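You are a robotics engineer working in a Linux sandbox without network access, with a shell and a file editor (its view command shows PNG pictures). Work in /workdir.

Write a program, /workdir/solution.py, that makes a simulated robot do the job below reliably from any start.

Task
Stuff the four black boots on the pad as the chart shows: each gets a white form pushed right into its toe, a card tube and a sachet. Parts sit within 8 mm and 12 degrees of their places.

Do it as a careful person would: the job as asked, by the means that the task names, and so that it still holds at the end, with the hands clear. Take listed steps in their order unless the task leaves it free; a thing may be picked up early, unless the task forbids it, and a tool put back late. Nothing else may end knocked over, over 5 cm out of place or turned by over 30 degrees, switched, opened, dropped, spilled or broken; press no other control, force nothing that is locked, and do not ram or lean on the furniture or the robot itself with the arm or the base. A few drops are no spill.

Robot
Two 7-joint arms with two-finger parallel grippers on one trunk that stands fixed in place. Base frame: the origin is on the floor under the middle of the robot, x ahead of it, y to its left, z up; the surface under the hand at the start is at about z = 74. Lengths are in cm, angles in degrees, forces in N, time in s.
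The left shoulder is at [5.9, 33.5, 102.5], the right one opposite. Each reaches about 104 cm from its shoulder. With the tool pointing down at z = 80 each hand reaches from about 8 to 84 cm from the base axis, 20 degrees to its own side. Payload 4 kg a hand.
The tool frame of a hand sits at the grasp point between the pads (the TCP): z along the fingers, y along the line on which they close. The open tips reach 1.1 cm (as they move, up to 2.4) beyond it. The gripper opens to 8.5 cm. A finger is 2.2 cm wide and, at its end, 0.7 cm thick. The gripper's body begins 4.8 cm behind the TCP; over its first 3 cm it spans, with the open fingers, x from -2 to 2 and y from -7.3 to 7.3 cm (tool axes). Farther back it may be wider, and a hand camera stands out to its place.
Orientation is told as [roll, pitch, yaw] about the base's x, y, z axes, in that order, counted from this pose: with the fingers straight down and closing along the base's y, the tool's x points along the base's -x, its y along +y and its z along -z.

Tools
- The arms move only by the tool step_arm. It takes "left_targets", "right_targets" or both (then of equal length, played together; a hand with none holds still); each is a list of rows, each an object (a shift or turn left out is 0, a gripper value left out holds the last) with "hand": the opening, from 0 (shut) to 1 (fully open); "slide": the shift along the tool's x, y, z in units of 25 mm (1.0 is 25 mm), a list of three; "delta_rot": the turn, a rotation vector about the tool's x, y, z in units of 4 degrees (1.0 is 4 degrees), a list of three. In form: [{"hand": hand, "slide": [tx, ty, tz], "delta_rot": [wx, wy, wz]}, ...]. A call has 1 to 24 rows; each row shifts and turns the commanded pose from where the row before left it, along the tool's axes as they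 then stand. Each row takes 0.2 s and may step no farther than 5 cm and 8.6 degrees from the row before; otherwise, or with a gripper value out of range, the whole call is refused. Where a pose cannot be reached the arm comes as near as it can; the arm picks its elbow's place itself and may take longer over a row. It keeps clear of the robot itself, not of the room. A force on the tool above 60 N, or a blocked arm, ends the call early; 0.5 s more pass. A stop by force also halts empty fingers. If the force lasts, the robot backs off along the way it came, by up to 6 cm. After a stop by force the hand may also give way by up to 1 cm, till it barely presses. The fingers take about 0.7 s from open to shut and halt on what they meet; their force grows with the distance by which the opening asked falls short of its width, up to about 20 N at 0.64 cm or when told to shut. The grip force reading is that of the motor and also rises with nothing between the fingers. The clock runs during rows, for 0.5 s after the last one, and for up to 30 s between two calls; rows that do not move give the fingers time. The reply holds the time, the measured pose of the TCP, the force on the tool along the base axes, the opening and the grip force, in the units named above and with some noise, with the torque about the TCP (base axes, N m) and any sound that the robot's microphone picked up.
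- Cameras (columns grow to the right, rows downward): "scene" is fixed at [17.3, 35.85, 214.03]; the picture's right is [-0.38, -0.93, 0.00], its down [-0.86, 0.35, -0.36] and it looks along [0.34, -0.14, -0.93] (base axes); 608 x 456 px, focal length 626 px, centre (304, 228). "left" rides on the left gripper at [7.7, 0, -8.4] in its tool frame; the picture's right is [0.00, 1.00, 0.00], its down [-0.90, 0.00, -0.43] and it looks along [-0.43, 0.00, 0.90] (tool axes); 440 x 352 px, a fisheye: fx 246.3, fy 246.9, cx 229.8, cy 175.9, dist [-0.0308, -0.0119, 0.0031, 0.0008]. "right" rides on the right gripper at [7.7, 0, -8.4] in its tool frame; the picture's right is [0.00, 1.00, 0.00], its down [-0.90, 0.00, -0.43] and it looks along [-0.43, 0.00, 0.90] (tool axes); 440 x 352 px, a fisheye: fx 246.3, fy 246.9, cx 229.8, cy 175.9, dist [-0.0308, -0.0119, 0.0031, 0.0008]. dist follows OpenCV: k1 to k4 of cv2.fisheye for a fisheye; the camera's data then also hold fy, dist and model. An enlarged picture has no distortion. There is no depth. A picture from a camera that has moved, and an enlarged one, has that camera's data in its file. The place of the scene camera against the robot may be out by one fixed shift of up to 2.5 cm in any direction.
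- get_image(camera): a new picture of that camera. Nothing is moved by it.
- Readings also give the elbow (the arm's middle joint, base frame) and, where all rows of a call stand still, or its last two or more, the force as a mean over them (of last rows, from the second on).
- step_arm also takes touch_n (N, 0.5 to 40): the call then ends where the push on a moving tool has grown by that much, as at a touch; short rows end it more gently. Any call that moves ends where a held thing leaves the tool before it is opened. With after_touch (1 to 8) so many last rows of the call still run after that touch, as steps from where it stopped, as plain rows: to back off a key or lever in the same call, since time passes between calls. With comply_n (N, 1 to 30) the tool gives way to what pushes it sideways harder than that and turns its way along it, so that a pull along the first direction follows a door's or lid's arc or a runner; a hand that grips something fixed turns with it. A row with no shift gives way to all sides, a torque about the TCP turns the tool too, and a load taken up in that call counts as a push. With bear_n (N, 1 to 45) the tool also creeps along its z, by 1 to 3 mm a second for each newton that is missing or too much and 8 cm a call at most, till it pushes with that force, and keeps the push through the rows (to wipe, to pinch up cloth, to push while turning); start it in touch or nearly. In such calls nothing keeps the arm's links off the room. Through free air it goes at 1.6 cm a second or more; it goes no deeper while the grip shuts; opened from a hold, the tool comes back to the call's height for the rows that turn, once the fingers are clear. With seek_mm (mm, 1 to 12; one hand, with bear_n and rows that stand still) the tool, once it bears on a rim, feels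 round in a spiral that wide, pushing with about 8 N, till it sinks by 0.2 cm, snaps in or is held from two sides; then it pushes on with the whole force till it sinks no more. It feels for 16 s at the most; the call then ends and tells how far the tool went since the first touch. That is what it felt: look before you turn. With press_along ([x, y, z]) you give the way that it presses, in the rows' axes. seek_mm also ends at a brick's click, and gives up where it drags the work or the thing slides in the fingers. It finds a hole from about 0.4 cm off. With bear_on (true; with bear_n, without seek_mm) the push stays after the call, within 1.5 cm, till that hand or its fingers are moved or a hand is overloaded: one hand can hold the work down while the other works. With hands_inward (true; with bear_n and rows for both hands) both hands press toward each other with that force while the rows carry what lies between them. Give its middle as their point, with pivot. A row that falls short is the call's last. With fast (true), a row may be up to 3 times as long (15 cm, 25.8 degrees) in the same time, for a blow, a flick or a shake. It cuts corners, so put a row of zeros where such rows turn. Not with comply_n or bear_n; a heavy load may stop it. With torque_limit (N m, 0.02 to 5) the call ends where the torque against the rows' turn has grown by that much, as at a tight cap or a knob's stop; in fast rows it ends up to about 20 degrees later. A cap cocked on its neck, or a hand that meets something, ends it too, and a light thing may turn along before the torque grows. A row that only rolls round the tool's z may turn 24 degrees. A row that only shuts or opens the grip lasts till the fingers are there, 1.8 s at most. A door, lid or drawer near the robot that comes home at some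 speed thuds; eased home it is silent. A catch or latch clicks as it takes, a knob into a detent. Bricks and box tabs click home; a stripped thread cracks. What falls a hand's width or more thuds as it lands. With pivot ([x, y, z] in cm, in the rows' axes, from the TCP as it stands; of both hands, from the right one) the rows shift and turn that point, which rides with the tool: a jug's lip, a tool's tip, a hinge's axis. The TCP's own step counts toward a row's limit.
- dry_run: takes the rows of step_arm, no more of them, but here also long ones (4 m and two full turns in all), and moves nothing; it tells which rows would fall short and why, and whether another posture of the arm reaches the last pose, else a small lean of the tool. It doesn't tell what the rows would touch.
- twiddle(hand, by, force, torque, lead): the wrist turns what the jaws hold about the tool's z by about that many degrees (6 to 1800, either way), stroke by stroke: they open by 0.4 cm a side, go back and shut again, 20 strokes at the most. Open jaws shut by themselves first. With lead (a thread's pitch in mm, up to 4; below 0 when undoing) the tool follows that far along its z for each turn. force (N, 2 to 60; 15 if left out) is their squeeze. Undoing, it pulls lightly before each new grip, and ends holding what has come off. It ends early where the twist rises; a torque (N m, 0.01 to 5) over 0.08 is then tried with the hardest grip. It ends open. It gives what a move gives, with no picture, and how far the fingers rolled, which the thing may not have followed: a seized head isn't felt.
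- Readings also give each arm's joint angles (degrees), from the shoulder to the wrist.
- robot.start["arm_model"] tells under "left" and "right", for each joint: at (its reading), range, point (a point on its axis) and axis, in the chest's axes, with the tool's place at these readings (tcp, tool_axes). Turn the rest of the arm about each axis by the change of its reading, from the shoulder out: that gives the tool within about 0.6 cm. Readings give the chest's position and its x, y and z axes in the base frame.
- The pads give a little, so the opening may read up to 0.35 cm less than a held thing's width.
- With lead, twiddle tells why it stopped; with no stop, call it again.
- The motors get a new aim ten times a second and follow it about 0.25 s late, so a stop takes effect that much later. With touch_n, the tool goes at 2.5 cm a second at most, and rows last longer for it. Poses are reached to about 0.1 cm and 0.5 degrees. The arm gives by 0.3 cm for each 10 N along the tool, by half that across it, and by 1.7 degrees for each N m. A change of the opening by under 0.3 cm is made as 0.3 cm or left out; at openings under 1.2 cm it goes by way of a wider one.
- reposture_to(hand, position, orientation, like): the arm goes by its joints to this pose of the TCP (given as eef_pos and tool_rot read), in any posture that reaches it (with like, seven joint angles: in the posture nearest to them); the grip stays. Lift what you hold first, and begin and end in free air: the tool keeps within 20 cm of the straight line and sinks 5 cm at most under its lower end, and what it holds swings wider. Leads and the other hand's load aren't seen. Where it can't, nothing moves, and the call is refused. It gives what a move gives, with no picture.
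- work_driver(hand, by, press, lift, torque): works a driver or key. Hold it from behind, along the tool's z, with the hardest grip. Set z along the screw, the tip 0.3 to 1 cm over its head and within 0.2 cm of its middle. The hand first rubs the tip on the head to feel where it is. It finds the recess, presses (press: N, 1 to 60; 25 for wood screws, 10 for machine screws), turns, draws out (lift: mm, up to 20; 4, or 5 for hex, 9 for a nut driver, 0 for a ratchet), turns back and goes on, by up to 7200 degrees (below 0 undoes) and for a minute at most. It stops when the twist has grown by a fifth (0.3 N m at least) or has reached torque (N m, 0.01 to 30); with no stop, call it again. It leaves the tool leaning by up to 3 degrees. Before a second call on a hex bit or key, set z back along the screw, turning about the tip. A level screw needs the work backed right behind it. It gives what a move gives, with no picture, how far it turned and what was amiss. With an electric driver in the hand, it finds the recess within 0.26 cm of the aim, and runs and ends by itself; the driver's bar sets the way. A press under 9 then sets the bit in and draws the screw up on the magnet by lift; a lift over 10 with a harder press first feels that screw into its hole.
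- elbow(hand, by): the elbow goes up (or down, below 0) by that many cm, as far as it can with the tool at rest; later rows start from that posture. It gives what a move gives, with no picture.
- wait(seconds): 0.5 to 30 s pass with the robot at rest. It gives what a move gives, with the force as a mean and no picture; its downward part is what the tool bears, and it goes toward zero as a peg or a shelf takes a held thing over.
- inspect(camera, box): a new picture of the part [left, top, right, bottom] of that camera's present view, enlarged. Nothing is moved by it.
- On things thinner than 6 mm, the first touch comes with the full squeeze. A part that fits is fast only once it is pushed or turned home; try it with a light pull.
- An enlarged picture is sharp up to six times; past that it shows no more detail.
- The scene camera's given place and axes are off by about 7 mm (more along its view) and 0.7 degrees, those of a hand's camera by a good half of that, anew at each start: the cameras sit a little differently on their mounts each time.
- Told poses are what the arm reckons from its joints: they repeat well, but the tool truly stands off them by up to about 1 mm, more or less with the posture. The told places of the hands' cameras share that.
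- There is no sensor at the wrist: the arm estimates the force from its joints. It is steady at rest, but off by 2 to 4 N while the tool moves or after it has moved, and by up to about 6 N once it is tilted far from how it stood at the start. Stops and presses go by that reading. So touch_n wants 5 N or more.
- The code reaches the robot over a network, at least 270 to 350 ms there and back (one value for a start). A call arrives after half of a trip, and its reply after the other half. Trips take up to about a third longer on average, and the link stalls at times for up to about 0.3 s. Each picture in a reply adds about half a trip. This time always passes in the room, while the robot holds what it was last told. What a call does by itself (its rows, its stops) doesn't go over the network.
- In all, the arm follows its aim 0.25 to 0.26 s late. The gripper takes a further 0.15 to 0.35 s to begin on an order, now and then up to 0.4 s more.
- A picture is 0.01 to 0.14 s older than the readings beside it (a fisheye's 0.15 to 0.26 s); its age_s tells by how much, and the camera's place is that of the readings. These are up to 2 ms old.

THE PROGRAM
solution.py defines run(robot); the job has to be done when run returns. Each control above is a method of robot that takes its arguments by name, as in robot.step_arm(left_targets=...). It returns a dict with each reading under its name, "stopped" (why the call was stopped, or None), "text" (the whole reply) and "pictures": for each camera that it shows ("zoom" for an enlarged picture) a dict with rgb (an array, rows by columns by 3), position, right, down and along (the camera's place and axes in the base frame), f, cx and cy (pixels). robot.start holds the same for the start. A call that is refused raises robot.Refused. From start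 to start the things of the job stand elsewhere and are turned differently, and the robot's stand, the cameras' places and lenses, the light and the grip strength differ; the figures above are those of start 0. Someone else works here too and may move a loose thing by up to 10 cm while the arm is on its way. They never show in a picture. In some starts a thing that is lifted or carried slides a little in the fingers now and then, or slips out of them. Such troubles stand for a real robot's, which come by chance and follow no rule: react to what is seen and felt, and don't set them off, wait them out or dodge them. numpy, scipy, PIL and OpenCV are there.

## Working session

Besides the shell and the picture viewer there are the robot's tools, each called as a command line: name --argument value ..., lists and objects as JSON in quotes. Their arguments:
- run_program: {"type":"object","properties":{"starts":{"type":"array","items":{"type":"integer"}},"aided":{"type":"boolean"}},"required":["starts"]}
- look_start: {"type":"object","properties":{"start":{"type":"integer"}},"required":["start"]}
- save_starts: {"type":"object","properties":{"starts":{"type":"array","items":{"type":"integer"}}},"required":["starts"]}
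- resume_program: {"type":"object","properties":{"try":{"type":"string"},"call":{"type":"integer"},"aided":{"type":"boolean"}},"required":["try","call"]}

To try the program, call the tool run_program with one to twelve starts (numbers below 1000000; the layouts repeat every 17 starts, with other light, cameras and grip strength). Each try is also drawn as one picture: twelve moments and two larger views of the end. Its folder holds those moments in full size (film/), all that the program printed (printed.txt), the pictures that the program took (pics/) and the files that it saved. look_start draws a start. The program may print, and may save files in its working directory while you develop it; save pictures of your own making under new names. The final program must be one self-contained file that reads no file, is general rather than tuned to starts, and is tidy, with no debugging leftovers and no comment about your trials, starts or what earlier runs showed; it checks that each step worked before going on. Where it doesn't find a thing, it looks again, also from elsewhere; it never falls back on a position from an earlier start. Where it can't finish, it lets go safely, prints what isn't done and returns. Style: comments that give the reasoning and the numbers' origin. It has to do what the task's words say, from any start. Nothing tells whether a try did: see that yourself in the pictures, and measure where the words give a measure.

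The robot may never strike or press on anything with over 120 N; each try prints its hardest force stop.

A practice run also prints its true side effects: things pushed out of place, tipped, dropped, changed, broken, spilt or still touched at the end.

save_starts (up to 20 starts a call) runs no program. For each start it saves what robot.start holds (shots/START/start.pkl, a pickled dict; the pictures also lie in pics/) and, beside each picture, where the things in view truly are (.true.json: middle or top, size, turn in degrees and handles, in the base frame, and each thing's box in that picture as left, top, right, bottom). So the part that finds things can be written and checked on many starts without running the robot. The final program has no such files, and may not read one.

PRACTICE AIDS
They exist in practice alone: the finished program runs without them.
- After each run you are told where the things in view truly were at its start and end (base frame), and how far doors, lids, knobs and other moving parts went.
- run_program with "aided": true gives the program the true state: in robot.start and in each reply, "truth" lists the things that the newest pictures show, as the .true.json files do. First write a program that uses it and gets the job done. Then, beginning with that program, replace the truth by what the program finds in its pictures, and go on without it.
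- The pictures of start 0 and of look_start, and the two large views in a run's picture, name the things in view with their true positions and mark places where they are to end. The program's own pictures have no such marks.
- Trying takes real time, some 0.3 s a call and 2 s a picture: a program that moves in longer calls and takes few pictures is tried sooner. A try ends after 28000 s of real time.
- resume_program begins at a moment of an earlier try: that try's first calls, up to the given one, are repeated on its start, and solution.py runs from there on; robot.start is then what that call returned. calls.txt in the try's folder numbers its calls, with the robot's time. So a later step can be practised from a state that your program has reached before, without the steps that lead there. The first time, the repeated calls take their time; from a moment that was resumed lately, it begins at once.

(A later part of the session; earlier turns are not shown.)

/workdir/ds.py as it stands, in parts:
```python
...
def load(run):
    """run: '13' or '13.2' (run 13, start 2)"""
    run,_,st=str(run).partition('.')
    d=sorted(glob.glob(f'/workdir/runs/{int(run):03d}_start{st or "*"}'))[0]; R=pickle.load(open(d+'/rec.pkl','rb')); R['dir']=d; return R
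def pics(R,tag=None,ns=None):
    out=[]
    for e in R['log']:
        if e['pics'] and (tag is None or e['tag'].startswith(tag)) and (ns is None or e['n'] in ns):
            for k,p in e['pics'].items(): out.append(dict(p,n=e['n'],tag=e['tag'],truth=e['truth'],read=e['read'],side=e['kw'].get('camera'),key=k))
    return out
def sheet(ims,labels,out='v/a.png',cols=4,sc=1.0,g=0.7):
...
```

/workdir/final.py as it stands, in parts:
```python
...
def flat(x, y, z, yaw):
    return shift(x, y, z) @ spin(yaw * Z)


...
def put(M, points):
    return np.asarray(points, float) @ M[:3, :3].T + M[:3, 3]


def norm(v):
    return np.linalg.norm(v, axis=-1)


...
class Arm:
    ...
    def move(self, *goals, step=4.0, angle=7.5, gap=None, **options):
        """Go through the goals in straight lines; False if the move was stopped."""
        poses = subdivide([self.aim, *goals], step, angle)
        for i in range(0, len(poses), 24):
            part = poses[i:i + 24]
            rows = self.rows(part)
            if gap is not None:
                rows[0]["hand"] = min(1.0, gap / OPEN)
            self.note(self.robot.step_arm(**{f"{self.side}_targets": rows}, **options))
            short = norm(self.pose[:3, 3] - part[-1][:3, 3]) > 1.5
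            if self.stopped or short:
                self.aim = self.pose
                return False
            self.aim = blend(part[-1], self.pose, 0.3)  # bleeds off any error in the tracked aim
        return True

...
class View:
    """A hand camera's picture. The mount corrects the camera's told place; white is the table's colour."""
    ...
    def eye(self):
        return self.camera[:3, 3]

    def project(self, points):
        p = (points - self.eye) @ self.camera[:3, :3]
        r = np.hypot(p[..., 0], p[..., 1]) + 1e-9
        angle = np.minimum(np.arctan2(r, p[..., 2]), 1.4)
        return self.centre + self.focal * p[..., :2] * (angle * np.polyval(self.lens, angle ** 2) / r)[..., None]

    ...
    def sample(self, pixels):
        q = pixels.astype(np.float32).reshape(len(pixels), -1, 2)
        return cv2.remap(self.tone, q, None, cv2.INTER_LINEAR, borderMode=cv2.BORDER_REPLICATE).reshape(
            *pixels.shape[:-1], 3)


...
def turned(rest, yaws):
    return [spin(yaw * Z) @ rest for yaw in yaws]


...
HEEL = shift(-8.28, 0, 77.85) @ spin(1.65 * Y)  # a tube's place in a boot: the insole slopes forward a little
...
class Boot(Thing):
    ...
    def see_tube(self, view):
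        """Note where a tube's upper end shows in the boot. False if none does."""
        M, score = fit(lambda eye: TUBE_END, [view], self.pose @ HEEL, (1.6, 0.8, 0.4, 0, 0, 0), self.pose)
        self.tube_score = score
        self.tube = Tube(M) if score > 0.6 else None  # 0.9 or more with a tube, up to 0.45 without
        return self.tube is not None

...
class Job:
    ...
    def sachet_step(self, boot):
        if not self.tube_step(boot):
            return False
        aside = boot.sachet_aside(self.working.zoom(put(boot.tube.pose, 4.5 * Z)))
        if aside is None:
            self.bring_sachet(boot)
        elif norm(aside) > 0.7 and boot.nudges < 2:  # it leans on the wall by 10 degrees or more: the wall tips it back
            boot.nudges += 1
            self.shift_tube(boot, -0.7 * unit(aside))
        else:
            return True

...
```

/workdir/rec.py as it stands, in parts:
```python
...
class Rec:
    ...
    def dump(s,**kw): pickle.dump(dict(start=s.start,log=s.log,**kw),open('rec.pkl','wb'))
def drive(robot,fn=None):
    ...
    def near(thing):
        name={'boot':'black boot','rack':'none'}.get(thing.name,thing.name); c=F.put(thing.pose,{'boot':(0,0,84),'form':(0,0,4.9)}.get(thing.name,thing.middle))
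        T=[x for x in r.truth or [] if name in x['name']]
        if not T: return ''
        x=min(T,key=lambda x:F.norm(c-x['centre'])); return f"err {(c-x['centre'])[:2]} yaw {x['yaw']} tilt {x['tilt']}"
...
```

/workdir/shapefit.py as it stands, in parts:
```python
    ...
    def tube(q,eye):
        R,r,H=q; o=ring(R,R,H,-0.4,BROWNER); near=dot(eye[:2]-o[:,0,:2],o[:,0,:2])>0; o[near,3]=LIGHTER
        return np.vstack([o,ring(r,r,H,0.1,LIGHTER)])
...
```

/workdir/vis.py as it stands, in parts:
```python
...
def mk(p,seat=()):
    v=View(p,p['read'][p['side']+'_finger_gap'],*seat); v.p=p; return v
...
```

```bash
cd /workdir && cat runs/019_start22/log.txt | cut -c1-200; grep -h -E "sachet_in|JUDGE" runs/019_start{25,30,31}/log.txt | cut -c1-150
```

```text
[1] park.would_reach dry: left hand would fall short: row 11, 12, 13, 14, 15, 16, 17, 18, 19, 20, 21 (row 11: joint 6, 7 at its end (1 is at the shoulder); short by 1.0 cm and 3.0 degree
[5] survey.would_reach dry: right hand would fall short: row 10, 11, 12, 13, 14, 15, 16, 17, 18, 19 (row 10: joint 6, 7 at its end (1 is at the shoulder); short by 1.1 cm and 7.0 degrees; 
[37] survey.would_reach dry: left hand would fall short: row 21, 22, 23, 24 (row 21: joint 6, 7 at its end (1 is at the shoulder); short by 0.5 cm and 5.0 degrees; another posture of the ar
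[50] boot 0.86 [49.55 -6.13 91.  ] -1.7 err [-0.1  -0.03] yaw -2.0 tilt 0
[53] boot 0.86 [50.    5.19 91.  ] -2.1 err [-0.06  0.13] yaw -2.0 tilt 0
[56] boot 0.88 [50.5  18.99 91.  ] -2.1 err [-0.06 -0.06] yaw -2.0 tilt 0
[59] boot 0.85 [50.84 30.3  91.  ] -2.6 err [-0.12 -0.  ] yaw -2.0 tilt 0
[65] stock boot[51. 30.]0.85 boot[50. 19.]0.88 boot[50.  5.]0.86 boot[50. -6.]0.86 tube[ 64. -23.]0.82 tube[ 80. -16.]0.81 tube[ 82. -28.]0.78 tube[ 62. -38.]0.77 rack[ 53. -22.]0.59 form[67. 55.]0.66
[68] boot 0.84 [50.83 30.32 91.  ] -2.5 err [-0.13  0.02] yaw -2.0 tilt 0
[68] tongue None 7
[71] refit form 0.63 [46.11 57.05 77.  ] 3.3 err [-0.09 -0.05] yaw 3.0 tilt 3
[73] refit form 0.57 [46.19 57.13 77.  ] 3.5 err [-0.01  0.03] yaw 3.0 tilt 3
[76] took form left gap 0.67 tilt 61
[79] hold 0.67 [-3.03 -0.87  9.93] gap 0.64 err [0.12 0.05] yaw -3.0 tilt 55 boot (np.float64(0.5560599611557164), array([-0.12,  0.03]))
[87] boot 0.82 [50.85 30.34 91.  ] -2.5 err [-0.11  0.04] yaw -2.0 tilt 0
[87] tongue -8.44 113
[96] boot 0.86 [50.83 30.32 91.  ] -2.6 err [-0.13  0.01] yaw -2.0 tilt 0
[96] tongue -4.19 77
[99] boot 0.89 [50.48 18.98 91.  ] -2.1 err [-0.07 -0.06] yaw -2.0 tilt 0
[99] tongue None 5
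[102] refit form 0.66 [66.08 44.3  77.  ] -0.1 err [-0.12 -0.  ] yaw 0.0 tilt 3
[104] refit form 0.61 [66.15 44.31 77.  ] -0.2 err [-0.05  0.01] yaw 0.0 tilt 3
[107] took form left gap 0.67 tilt 61
[110] hold 0.54 [-3.11 -0.87  9.93] gap 0.67 err [-0.01 -0.04] yaw -1.0 tilt 55 boot (np.float64(0.5957288850873371), array([-0.14, -0.04]))
[118] boot 0.87 [50.47 18.99 91.  ] -2.1 err [-0.08 -0.06] yaw -2.0 tilt 0
[118] tongue -8.82 114
[127] boot 0.90 [50.48 18.98 91.  ] -2.0 err [-0.07 -0.06] yaw -2.0 tilt 0
[127] tongue -4.28 85
[130] boot 0.87 [49.97  5.21 91.  ] -2.1 err [-0.09  0.15] yaw -2.0 tilt 0
[130] tongue None 8
[133] refit form 0.65 [67.39 54.92 77.  ] -2.8 err [-0.11 -0.08] yaw -3.0 tilt 3
[135] refit form 0.62 [67.49 54.95 77.  ] -2.8 err [-0.01 -0.05] yaw -3.0 tilt 3
[138] took form left gap 0.67 tilt 61
[141] hold 0.56 [-3.09 -0.87  9.92] gap 0.67 err [ 0.01 -0.13] yaw -1.0 tilt 55 boot (np.float64(0.5795393245816292), array([-0.09, -0.02]))
[149] boot 0.88 [49.98  5.2  91.  ] -2.1 err [-0.08  0.14] yaw -2.0 tilt 0
[149] tongue -8.94 122
[158] boot 0.87 [50.01  5.21 91.  ] -2.2 err [-0.05  0.14] yaw -2.0 tilt 0
[158] tongue -4.31 83
[161] boot 0.86 [49.56 -6.14 91.  ] -1.7 err [-0.1  -0.04] yaw -2.0 tilt 0
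[161] tongue None 11
[165] refit form 0.57 [46.77 42.93 77.  ] 2.6 err [-0.13 -0.07] yaw 3.0 tilt 3
[167] refit form 0.53 [46.9  42.99 77.  ] 3.0 err [-0.   -0.01] yaw 3.0 tilt 3
[170] took form left gap 0.67 tilt 64
[173] hold 0.55 [-3.66 -0.81  9.62] gap 0.67 err [-0.   -0.17] yaw 0.0 tilt 55 boot (np.float64(0.5065895773492135), array([-0.12,  0.18]))
[181] boot 0.87 [49.7  -5.76 91.  ] -3.4 err [-0.07 -0.06] yaw -4.0 tilt 0
[181] tongue -8.88 122
[190] boot 0.87 [49.68 -5.73 91.  ] -3.2 err [-0.09 -0.01] yaw -4.0 tilt 0
[190] tongue -4.26 76
[193] boot 0.85 [50.84 30.32 91.  ] -2.5 err [-0.11  0.02] yaw -2.0 tilt 0
[193] tube_in 0.37 False False
[196] refit tube 0.88 [ 63.93 -23.07  82.  ] -30.0 err [-0.07  0.03] yaw -104.0 tilt 0
[199] took tube left gap 5.36 tilt 30
[203] hold 0.79 [-3.65  0.    7.17] gap 5.36 err [-0.06  0.01] yaw -106.0 tilt 2 boot (np.float64(0.9407346686589548), array([-0.03,  0.16]))
[211] boot 0.85 [50.85 30.3  91.  ] -2.5 err [-0.11 -0.  ] yaw -2.0 tilt 0
[211] tube_in 0.95 [-0.07  0.06 -0.09] err [-0.12 -0.08] yaw -107.0 tilt 1
[214] boot 0.88 [50.49 18.99 91.  ] -2.0 err [-0.07 -0.15] yaw -2.0 tilt 0
[214] tube_in 0.49 False False
[219] refit tube 0.89 [ 80.42 -16.26  82.  ] 15.0 err [-0.18  0.04] yaw -4.0 tilt 0
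[222] took tube right gap 5.41 tilt 20
[225] hold 0.67 [-2.5   0.    7.71] gap 5.41 err [-0.18 -0.01] yaw 8.0 tilt 2 boot (np.float64(0.9244003223371267), array([-0.17,  0.13]))
[233] boot 0.84 [50.49 19.06 91.  ] -2.0 err [-0.06 -0.08] yaw -2.0 tilt 0
[233] tube_in 0.98 [-0.14 -0.06  0.09] err [-0.25  0.04] yaw 13.0 tilt 1
[236] boot 0.84 [50.01  5.26 91.  ] -2.1 err [-0.04  0.21] yaw -2.0 tilt 0
[236] tube_in 0.36 False False
[239] refit tube 0.89 [ 61.68 -38.41  82.  ] 0.0 err [-0.22  0.09] yaw 13.0 tilt 0
[242] took tube right gap 5.36 tilt 10
[245] hold 0.85 [-1.27  0.    8.04] gap 5.31 err [-0.38  0.04] yaw 13.0 tilt 2 boot (np.float64(0.9461977999783711), array([-0.14,  0.09]))
[253] boot 0.87 [50.01  5.28 91.  ] -1.9 err [-0.04  0.25] yaw -2.0 tilt 0
[253] tube_in 0.99 [ 0.27 -0.02  0.07] err [-0.12 -0.01] yaw 13.0 tilt 2
[256] boot 0.82 [49.63 -5.68 91.  ] -3.0 err [-0.13  0.07] yaw -4.0 tilt 0
[256] tube_in 0.40 False False
[259] refit tube 0.81 [ 82.24 -28.03  82.  ] 0.0 err [-0.16  0.07] yaw -163.0 tilt 0
[262] took tube right gap 5.36 tilt 20
[265] hold 0.69 [-2.5   0.    7.71] gap 5.36 err [-0.28  0.19] yaw 165.0 tilt 2 boot (np.float64(0.8764335959227874), array([-0.07, -0.03]))
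[273] boot 0.86 [49.63 -5.66 91.  ] -2.9 err [-0.12  0.09] yaw -4.0 tilt 0
[273] tube_in 0.99 [-0.02  0.02  0.1 ] err [-0.18  0.12] yaw 164.0 tilt 1
[276] boot 0.85 [49.63 -5.66 91.  ] -2.9 err [-0.13  0.09] yaw -4.0 tilt 0
[276] tube_in 0.99 [-0.02  0.02  0.1 ] err [-0.18  0.12] yaw 164.0 tilt 1
[277] sachet_in 12 [0.02 0.3  0.  ]
[280] boot 0.83 [50.01  5.28 91.  ] -2.1 err [-0.04  0.23] yaw -2.0 tilt 0
[280] tube_in 0.99 [ 0.26 -0.01  0.07] err [-0.13  0.  ] yaw 13.0 tilt 2
[281] sachet_in 10 [ 0.08  0.39 -0.  ]
[284] boot 0.84 [50.52 19.04 91.  ] -2.0 err [-0.04 -0.09] yaw -2.0 tilt 0
[284] tube_in 0.98 [-0.15 -0.06  0.08] err [-0.23  0.02] yaw 13.0 tilt 1
[285] sachet_in 10 [-0.03  0.2   0.  ]
[290] boot 0.86 [50.88 30.35 91.  ] -2.6 err [-0.08  0.05] yaw -2.0 tilt 0
[290] tube_in 0.95 [-0.07  0.06 -0.1 ] err [-0.09 -0.03] yaw -107.0 tilt 1
[291] sachet_in 9 [-0.06  0.19  0.  ]
[294] boot 0.85 [50.87 30.34 91.  ] -2.6 err [-0.09  0.03] yaw -2.0 tilt 0
[294] tube_in 0.95 [-0.06  0.06 -0.09] err [-0.09 -0.04] yaw -107.0 tilt 1
[295] sachet_in 9 [-0.06  0.19  0.  ]
[298] boot 0.88 [50.5  18.98 91.  ] -2.1 err [-0.05 -0.18] yaw -2.0 tilt 0
[298] tube_in 0.96 [-0.06 -0.07 -0.1 ] err [-0.16 -0.04] yaw 13.0 tilt 1
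[299] sachet_in 10 [-0.04  0.3   0.  ]
[302] boot 0.84 [50.    5.21 91.  ] -2.1 err [-0.05  0.16] yaw -2.0 tilt 0
[302] tube_in 0.95 [ 0.35  0.   -0.11] err [-0.05 -0.05] yaw 13.0 tilt 2
[303] sachet_in 9 [-0.03  0.2   0.  ]
[306] boot 0.86 [49.67 -5.71 91.  ] -3.2 err [-0.09  0.  ] yaw -4.0 tilt 0
[306] tube_in 0.95 [ 0.05  0.04 -0.16] err [-0.08  0.09] yaw 164.0 tilt 1
[307] sachet_in 11 [-0.05  0.4   0.  ]
[309] PRINT Done: each boot has its form, tube and sachet.
[310] JUDGE boot 0.0 0 | form [-0.1  0.   0. ] t3 | tube [-0.1  0.2 -0.1] t1 | sachet -
[310] JUDGE boot 0.1 0 | form [-0.1 -0.2  0. ] t3 | tube [ 0.  -0.2 -0.1] t1 | sachet -
[310] JUDGE boot 0.0 0 | form [-0.1  0.3  0. ] t3 | tube [ 0.3  0.2 -0.1] t2 | sachet -
[310] JUDGE boot 0.2 -2 | form [-0.1 -0.1  0. ] t3 | tube [-0.  -0.2 -0.1] t1 | sachet -
[400] sachet_in 12 [-0.02  0.1   0.  ]
[406] sachet_in 11 [-0.04  0.2   0.  ]
[410] sachet_in 9 None
[435] sachet_in 21 [-0.  -0.2 -0. ]
[439] sachet_in 21 [-0.  -0.2 -0. ]
[443] sachet_in 11 [0.  0.3 0. ]
[447] sachet_in 11 [-0.05  0.29  0.  ]
[450] JUDGE boot 0.1 0 | form [-0.   0.2  0. ] t3 | tube [ 0.1  0.1 -0.1] t2 | sachet [ 0.5  0.  -0.1] t2
[450] JUDGE boot 0.0 0 | form [-0.  -0.2  0. ] t3 | tube [-0.1  0.  -0.1] t1 | sachet -
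[450] JUDGE boot 0.0 0 | form [-0.  0.  0.] t3 | tube - | sachet -
[450] JUDGE boot 0.1 0 | form [-0.2  0.1  0. ] t3 | tube [ 0.   0.  -0.1] t1 | sachet -
[276] sachet_in 11 [-0.01 -0.1  -0.  ]
[280] sachet_in 8 None
[303] sachet_in 26 [0. 0. 0.]
[307] sachet_in 10 [-0.02  0.2   0.  ]
[311] sachet_in 9 [-0.09  0.39  0.  ]
[315] sachet_in 9 None
[332] sachet_in 22 [-0.02 -0.2  -0.  ]
[336] sachet_in 9 None
[353] sachet_in 18 [-0.01 -0.1  -0.  ]
[357] sachet_in 26 [0. 0. 0.]
[361] sachet_in 10 [0.04 0.5  0.  ]
[364] JUDGE boot 0.1 0 | form - | tube [ 0.1  0.1 -0.1] t2 | sachet [ 0.4  0.  -0.1] t2
[364] JUDGE boot 0.1 1 | form - | tube [-0.  -0.1 -0.2] t1 | sachet [ 0.1 -0.1 -0.1] t1
[364] JUDGE boot 0.0 0 | form [0. 0. 0.] t3 | tube [ 0.2 -0.  -0.1] t2 | sachet [ 0.4 -0.1 -0.1] t2
[364] JUDGE boot 0.0 0 | form [0. 0. 0.] t3 | tube [-0.1 -0.2 -0.1] t1 | sachet -
[274] sachet_in 11 [-0.04  0.2   0.  ]
[278] sachet_in 10 [-0.14  0.38  0.  ]
[284] sachet_in 13 [-0.02  0.1   0.  ]
[288] sachet_in 11 [-0.07  0.39  0.  ]
[292] sachet_in 12 [-0.05  0.3   0.  ]
[296] sachet_in 11 [-0.04  0.2   0.  ]
[300] sachet_in 9 [-0.09  0.49  0.  ]
[304] sachet_in 10 [-0.01  0.5   0.  ]
[307] JUDGE boot 0.0 0 | form - | tube [ 0.1  0.1 -0.1] t2 | sachet -
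[307] JUDGE boot 0.0 0 | form [-0.1 -0.2  0. ] t3 | tube [-0.1  0.  -0.1] t1 | sachet -
[307] JUDGE boot 0.0 0 | form [-0.1  0.1  0. ] t3 | tube [ 0.   0.  -0.1] t2 | sachet -
[307] JUDGE boot 0.0 0 | form [-0.   0.1  0. ] t3 | tube [ 0.  -0.2 -0.1] t1 | sachet -
```

```bash
cd /workdir && cat > t25.py <<'E'
import ds,cv2,numpy as np
ims=[];lab=[]
for run,ns in (('19.22',(277,281,291)),('19.25',(400,410,435)),('19.30',(280,303,315,332,353)),('19.31',(284,))):
    R=ds.load(run)
    for p in ds.pics(R,None,ns):
        if p['key']=='zoom': ims.append(p['rgb']); lab.append(f"{run} {p['n']}")
print(ims[0].shape)
ds.sheet(ims,lab,cols=4,sc=0.75,g=0.4)
E
python t25.py
```

```text
(440, 440, 3)
```

View /workdir/v/a.png

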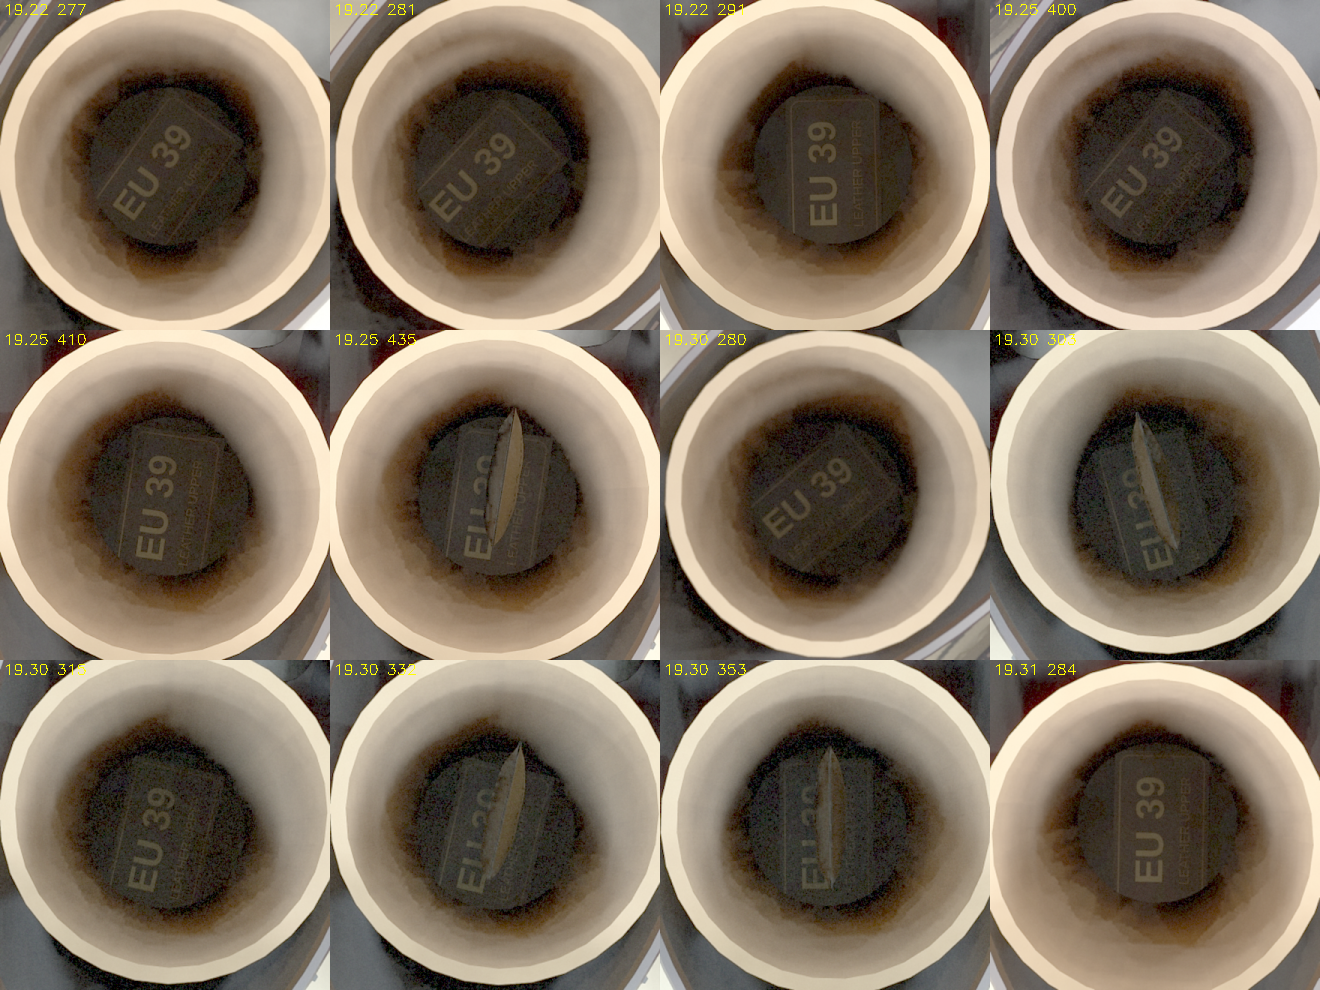

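```bash
cd /workdir && cat > t26.py <<'E'
from vis import *
import glob
D=[]
for d in sorted(glob.glob('runs/01[79]_start*')):
    run=f"{int(d[5:8])}.{d.split('start')[1]}"; R=ds.load(run); last=None; dropped=[]
    for e in R['log']:
        if e['name']=='step_arm' and 'bring_sachet' in e['tag'] and 'let_go' in e['tag']: pass
        if e['pics'] and 'zoom' not in e['pics']: last=e
        if e['pics'] and 'zoom' in e['pics']:
            side=e['kw']['camera']; p=dict(e['pics']['zoom'],read=e['read'],side=side); z=mk(p,R['cal'][side])
            v=mk(dict(last['pics'][side],read=last['read'],side=side),R['cal'][side])
            T=last['truth']; c=v.eye
            b=min([t for t in T if 'black boot' in t['name']],key=lambda t:norm(np.subtract(t['centre'][:2],c[:2]+(7,0))))
            B=Boot(flat(*b['centre'][:2],0,b['yaw']))
            if not B.see_tube(v): continue
            D.append((run,e['n'],z,B))
print(len(D))
for r,n,z,B in D: z.p=None
pickle.dump([(r,n,z.__dict__,B.pose,B.tube.pose) for r,n,z,B in D],open('zooms.pkl','wb'))
E
python t26.py; cat > t27.py <<'E'
from vis import *
D=pickle.load(open('zooms.pkl','rb'))
FULL={('19.25',435),('19.25',439),('19.30',303),('19.30',332),('19.30',353),('19.30',357)}
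def stat(z,T,half,n,sig,pc,base=30):
    along, across = np.meshgrid(np.linspace(-half, half, n), np.linspace(-1.5, 1.5, 31)); bars=[]
    for M in turned(np.eye(4), range(0, 180, 6)):
        grid = put(T @ M, np.stack([along, across, 4.45 + 0 * along], -1))
        line = np.percentile(gaussian_filter(z.sample(z.project(grid)).mean(-1), sig), pc, axis=1)
        bars.append(line.max() - np.percentile(line, base))
    return max(bars)
Zs=[]
for r,n,d,B,T in D:
    z=View.__new__(View); z.__dict__.update(d); Zs.append((r,n,z,T,r.startswith('17') or (r,n) in FULL))
for par in [(1.3,14,1,25),(1.3,27,(1,0.3),0),(1.3,27,(1,0.3),10),(1.5,31,(0.7,0.3),10),(1.5,31,(0.7,0.3),20),(1.3,27,(0.3,0.3),15),(1.1,23,(0.7,0.3),0),(1.6,33,(0.5,0.5),25)]:
    s=np.array([stat(z,T,*par) for r,n,z,T,f in Zs]); f=np.array([x[4] for x in Zs])
    print(par,'empty',np.sort(s[~f])[[0,-3,-2,-1]],'full',np.sort(s[f])[:8],np.median(s[f]))
print([(Zs[i][0],Zs[i][1]) for i in np.where(f)[0][np.argsort(s[f])[:8]]])
E
python t27.py
```

```text
112
(1.3, 14, 1, 25) empty [ 8.44 12.46 12.55 12.59] full [11.71 12.79 13.94 14.41 14.66 14.74 14.8  14.96] 19.684328
(1.3, 27, (1, 0.3), 0) empty [ 5.61 10.25 10.52 10.64] full [ 9.69 10.23 10.25 11.12 11.33 11.43 11.53 11.64] 16.08299
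(1.3, 27, (1, 0.3), 10) empty [5.46 9.11 9.19 9.73] full [ 9.52 11.11 11.74 12.1  12.97 13.44 13.6  13.63] 19.219532
(1.5, 31, (0.7, 0.3), 10) empty [5.22 9.33 9.47 9.48] full [ 8.94 10.21 10.86 10.99 11.39 11.94 12.4  12.56] 19.766613
(1.5, 31, (0.7, 0.3), 20) empty [ 5.32  9.11  9.46 10.17] full [10.31 11.07 13.98 14.26 14.45 14.76 14.97 15.39] 20.148447
(1.3, 27, (0.3, 0.3), 15) empty [ 5.53 13.24 14.23 14.79] full [12.39 13.2  16.41 16.47 16.66 17.01 17.18 17.24] 23.097826
(1.1, 23, (0.7, 0.3), 0) empty [ 6.48 10.18 10.2  10.28] full [11.78 11.82 12.69 13.21 13.35 13.81 13.93 14.17] 20.946424
(1.6, 33, (0.5, 0.5), 25) empty [ 5.78 10.83 11.51 12.63] full [13.46 14.06 15.46 16.04 16.28 16.45 16.68 16.78] 21.791613
[('17.20', 294), ('17.20', 293), ('17.22', 316), ('17.20', 336), ('17.20', 335), ('17.22', 317), ('17.21', 341), ('17.31', 379)]
```

```bash
cd /workdir && cat > t27.py <<'E'
from vis import *
D=pickle.load(open('zooms.pkl','rb'))
FULL={('19.25',435),('19.25',439),('19.30',303),('19.30',332),('19.30',353),('19.30',357)}
def floor(z,B,half):
    g=np.arange(-half,half+0.01,0.05); a,b=np.meshgrid(g,g)
    t=z.sample(z.project(put(B@HEEL,np.stack([a,b,0*a],-1)))).mean(-1)
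    return gaussian_filter(t,2)
Zs=[]
for r,n,d,B,T in D:
    z=View.__new__(View); z.__dict__.update(d); Zs.append((r,n,z,B,T,r.startswith('17') or (r,n) in FULL))
res={True:[],False:[]}; ims=[];lab=[]
for r,n,z,B,T,f in Zs:
    if f: continue
    bare=floor(z,B,1.7)
    for r2,n2,z2,B2,T2,f2 in Zs:
        if r2[3:]==r[3:] and (r2,n2)!=(r,n) and norm(B[:3,3]-B2[:3,3])<2:
            now=floor(z2,B2,1.3)
            k=cv2.matchTemplate(bare,now,cv2.TM_CCOEFF_NORMED); i,j=np.unravel_index(k.argmax(),k.shape)
            d=now-bare[i:i+len(now),j:j+len(now)]
            res[f2].append((round(float(d.std()),2),round(float(k.max()),2),r,n,r2,n2))
print(sorted(res[False])[-6:]); print(sorted(res[False],key=lambda x:x[1])[:4]); print(len(res[True]),sorted(res[True])[:6]); print(sorted(res[True],key=lambda x:-x[1])[:6])
E
python t27.py
```

```text
[(1.79, 0.93, '19.30', 361, '19.30', 276), (1.87, 0.93, '19.25', 400, '19.25', 447), (2.22, 0.9, '19.31', 300, '19.31', 278), (2.26, 0.89, '19.31', 278, '19.31', 300), (2.4, 0.87, '19.22', 299, '19.22', 285), (2.56, 0.86, '19.22', 285, '19.22', 299)]
[(2.56, 0.86, '19.22', 285, '19.22', 299), (2.4, 0.87, '19.22', 299, '19.22', 285), (2.26, 0.89, '19.31', 278, '19.31', 300), (2.22, 0.9, '19.31', 300, '19.31', 278)]
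56 [(3.49, 0.76, '19.31', 274, '17.31', 379), (3.69, 0.76, '19.31', 274, '17.31', 378), (3.71, 0.77, '19.22', 277, '17.22', 296), (3.73, 0.73, '19.31', 304, '17.31', 379), (3.87, 0.76, '19.22', 277, '17.22', 295), (3.89, 0.74, '19.22', 307, '17.22', 296)]
[(3.71, 0.77, '19.22', 277, '17.22', 296), (3.87, 0.76, '19.22', 277, '17.22', 295), (3.69, 0.76, '19.31', 274, '17.31', 378), (3.49, 0.76, '19.31', 274, '17.31', 379), (3.89, 0.74, '19.22', 307, '17.22', 296), (3.73, 0.73, '19.31', 304, '17.31', 379)]
```

```bash
cd /workdir && sed -n '/^\[23[0-9]\]/,/^\[262\]/p' runs/019_start25/log.txt | cut -c1-260 | head -30; python - <<'E'
import ds
R=ds.load('19.25')
for e in R['log']:
    if 236<=e['n']<=247: print(e['n'],e['name'],e['tag'],e['read']['right_eef_pos'],e['read']['right_tool_rot'],e['read']['right_joint angles'])
E
grep -h -A0 "dry" runs/019_start25/log.txt | wc -l; sed -n 236,246p runs/019_start25/calls.txt | cut -c1-200
```

```text
[232] boot 0.87 [50.3  14.56 91.  ] -0.1 err [0.05 0.05] yaw 0.0 tilt 0
[232] tube_in 0.42 False False
[237] refit tube 0.84 [ 78.17 -19.37  82.  ] 0.0 err [-0.23  0.03] yaw -69.0 tilt 0
[240] took tube right gap 5.43 tilt 20
[241] bring_tube.would_reach dry: right hand would fall short: row 18, 19 (row 18: joint 6 at its end (1 is at the shoulder); short by 1.7 cm and 0.0 degrees; another posture of the arm reaches 
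[242] bring_tube.would_reach dry: right hand would fall short: row 16, 17, 18, 19, 20, 21, 22, 23, 24 (row 16: joint 6, 7 at its end (1 is at the shoulder); short by 2.2 cm and 15.0 degrees; ano
[244] reposture [9.3, 44.7, -16.4, 20.7, 18.0, 95.7, -14.0] [74.6, 42.1, 48.1, 30.0, -13.4, 111.0, -72.3]
[245] bring_tube.would_reach dry: right hand would fall short: row 8, 9 (row 8: joint 6 at its end (1 is at the shoulder); short by 1.1 cm and 0.0 degrees; another posture of the arm reaches the
[246] bring_tube.would_reach dry: right hand would fall short: row 16, 17, 18, 19, 20, 21, 22, 23, 24 (row 16: joint 6, 7 at its end (1 is at the shoulder); short by 0.4 cm and 23.0 degrees; ano
[246] PRINT Trouble: the right arm finds no way to [ 42.  15. 113.].
[260] rummage [ 78.17 -19.37  82.  ] tube[ 78.  -19.4  82. ]0.85[0. 0. 1.] tube[85.2 -3.3 82. ]0.80[0. 0. 1.]
[263] boot 0.84 [50.2  14.61 91.  ] -0.1 err [-0.05  0.1 ] yaw 0.0 tilt 0
[263] tube_in 0.40 False False
[266] refit tube 0.85 [ 77.98 -19.44  82.  ] 0.0 err [-0.12  0.06] yaw -69.0 tilt 0
[269] took tube right gap 5.43 tilt 20
[270] bring_tube.would_reach dry: right hand would fall short: row 18, 19 (row 18: joint 6 at its end (1 is at the shoulder); short by 1.0 cm and 0.0 degrees; another posture of the arm reaches 
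[271] bring_tube.would_reach dry: right hand would fall short: row 16, 17, 18, 19, 20, 21, 22, 23, 24 (row 16: joint 6, 7 at its end (1 is at the shoulder); short by 2.1 cm and 15.0 degrees; ano
[273] reposture [18.9, 44.3, 32.5, 22.0, -22.5, 96.4, -5.5] [73.6, 41.6, 43.6, 29.7, -10.1, 110.9, -73.5]
[274] bring_tube.would_reach dry: right hand would fall short: row 8, 9 (row 8: joint 6 at its end (1 is at the shoulder); short by 1.1 cm and 0.0 degrees; another posture of the arm reaches the
[275] bring_tube.would_reach dry: right hand would fall short: row 16, 17, 18, 19, 20, 21, 22, 23, 24 (row 16: joint 6, 7 at its end (1 is at the shoulder); short by 0.4 cm and 23.0 degrees; ano
[275] PRINT Trouble: the right arm finds no way to [ 42.  15. 113.].
[289] rummage [ 77.98 -19.44  82.  ] tube[ 77.8 -19.6  82. ]0.85[0. 0. 1.] tube[85.2 -3.3 82. ]0.78[0. 0. 1.]
[292] boot 0.85 [50.21 14.59 91.  ] -0.0 err [-0.04  0.09] yaw 0.0 tilt 0
[292] tube_in 0.42 False False
[295] refit tube 0.86 [ 77.78 -19.56  82.  ] 0.0 err [-0.22  0.04] yaw -69.0 tilt 0
[298] took tube right gap 5.4 tilt 20
[299] bring_tube.would_reach dry: right hand would fall short: row 18, 19 (row 18: joint 6 at its end (1 is at the shoulder); short by 0.7 cm and 0.0 degrees; another posture of the arm reaches 
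[300] bring_tube.would_reach dry: right hand would fall short: row 16, 17, 18, 19, 20, 21, 22, 23, 24 (row 16: joint 6, 7 at its end (1 is at the shoulder); short by 2.1 cm and 15.0 degrees; ano
[302] reposture [19.2, 43.3, 31.3, 24.0, -21.1, 95.3, -5.4] [72.3, 41.4, 39.3, 29.0, -7.2, 111.3, -74.8]
[303] bring_tube.would_reach dry: right hand would fall short: row 8, 9 (row 8: joint 6 at its end (1 is at the shoulder); short by 0.7 cm and 0.0 degrees; another posture of the arm reaches the
236 step_arm bring_tube.approach [77.82, -19.3, 94.99] [0.1, 20.1, -179.8] [5.7, 50.5, -17.7, 51.3, 21.4, 61.1, -22.1]
237 get_image bring_tube.approach [77.82, -19.3, 94.99] [0.1, 20.1, -179.8] [5.7, 50.5, -17.7, 51.3, 21.4, 61.1, -22.1]
238 step_arm bring_tube.take [77.82, -19.41, 90.03] [0.1, 20.2, -179.8] [5.6, 52.5, -16.5, 56.5, 22.1, 54.0, -23.7]
239 step_arm take.grip [77.81, -19.4, 90.08] [0.1, 20.2, -179.8] [5.6, 52.4, -16.6, 56.5, 22.1, 54.0, -23.6]
240 step_arm bring_tube.take [77.82, -19.32, 94.07] [0.1, 20.1, -179.8] [5.8, 50.7, -17.0, 52.4, 21.0, 59.6, -22.1]
241 dry_run bring_tube.would_reach [77.82, -19.32, 94.07] [0.1, 20.1, -179.8] [5.8, 50.7, -17.0, 52.4, 21.0, 59.6, -22.1]
242 dry_run bring_tube.would_reach [77.82, -19.32, 94.07] [0.1, 20.1, -179.8] [5.8, 50.7, -17.0, 52.4, 21.0, 59.6, -22.1]
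243 step_arm bring_tube.unwind [73.0, -20.46, 116.96] [0.1, 20.2, -179.7] [9.3, 44.7, -16.4, 20.7, 18.0, 95.7, -14.0]
244 reposture_to bring_tube.unwind [40.58, 11.54, 116.98] [0.7, 18.7, 150.4] [74.6, 42.1, 48.1, 30.0, -13.4, 111.0, -72.3]
245 dry_run bring_tube.would_reach [40.58, 11.54, 116.98] [0.7, 18.7, 150.4] [74.6, 42.1, 48.1, 30.0, -13.4, 111.0, -72.3]
246 dry_run bring_tube.would_reach [40.58, 11.54, 116.98] [0.7, 18.7, 150.4] [74.6, 42.1, 48.1, 30.0, -13.4, 111.0, -72.3]
247 dry_run recover.would_reach [40.58, 11.54, 116.98] [0.7, 18.7, 150.4] [74.6, 42.1, 48.1, 30.0, -13.4, 111.0, -72.3]
32
236 518.3 s step_arm
237 518.6 s get_image
238 521.7 s step_arm
239 523.8 s step_arm
240 525.3 s step_arm
241 525.6 s dry_run
242 525.9 s dry_run
243 528.1 s step_arm
244 532.3 s reposture_to
245 532.6 s dry_run
246 533.0 s dry_run
```

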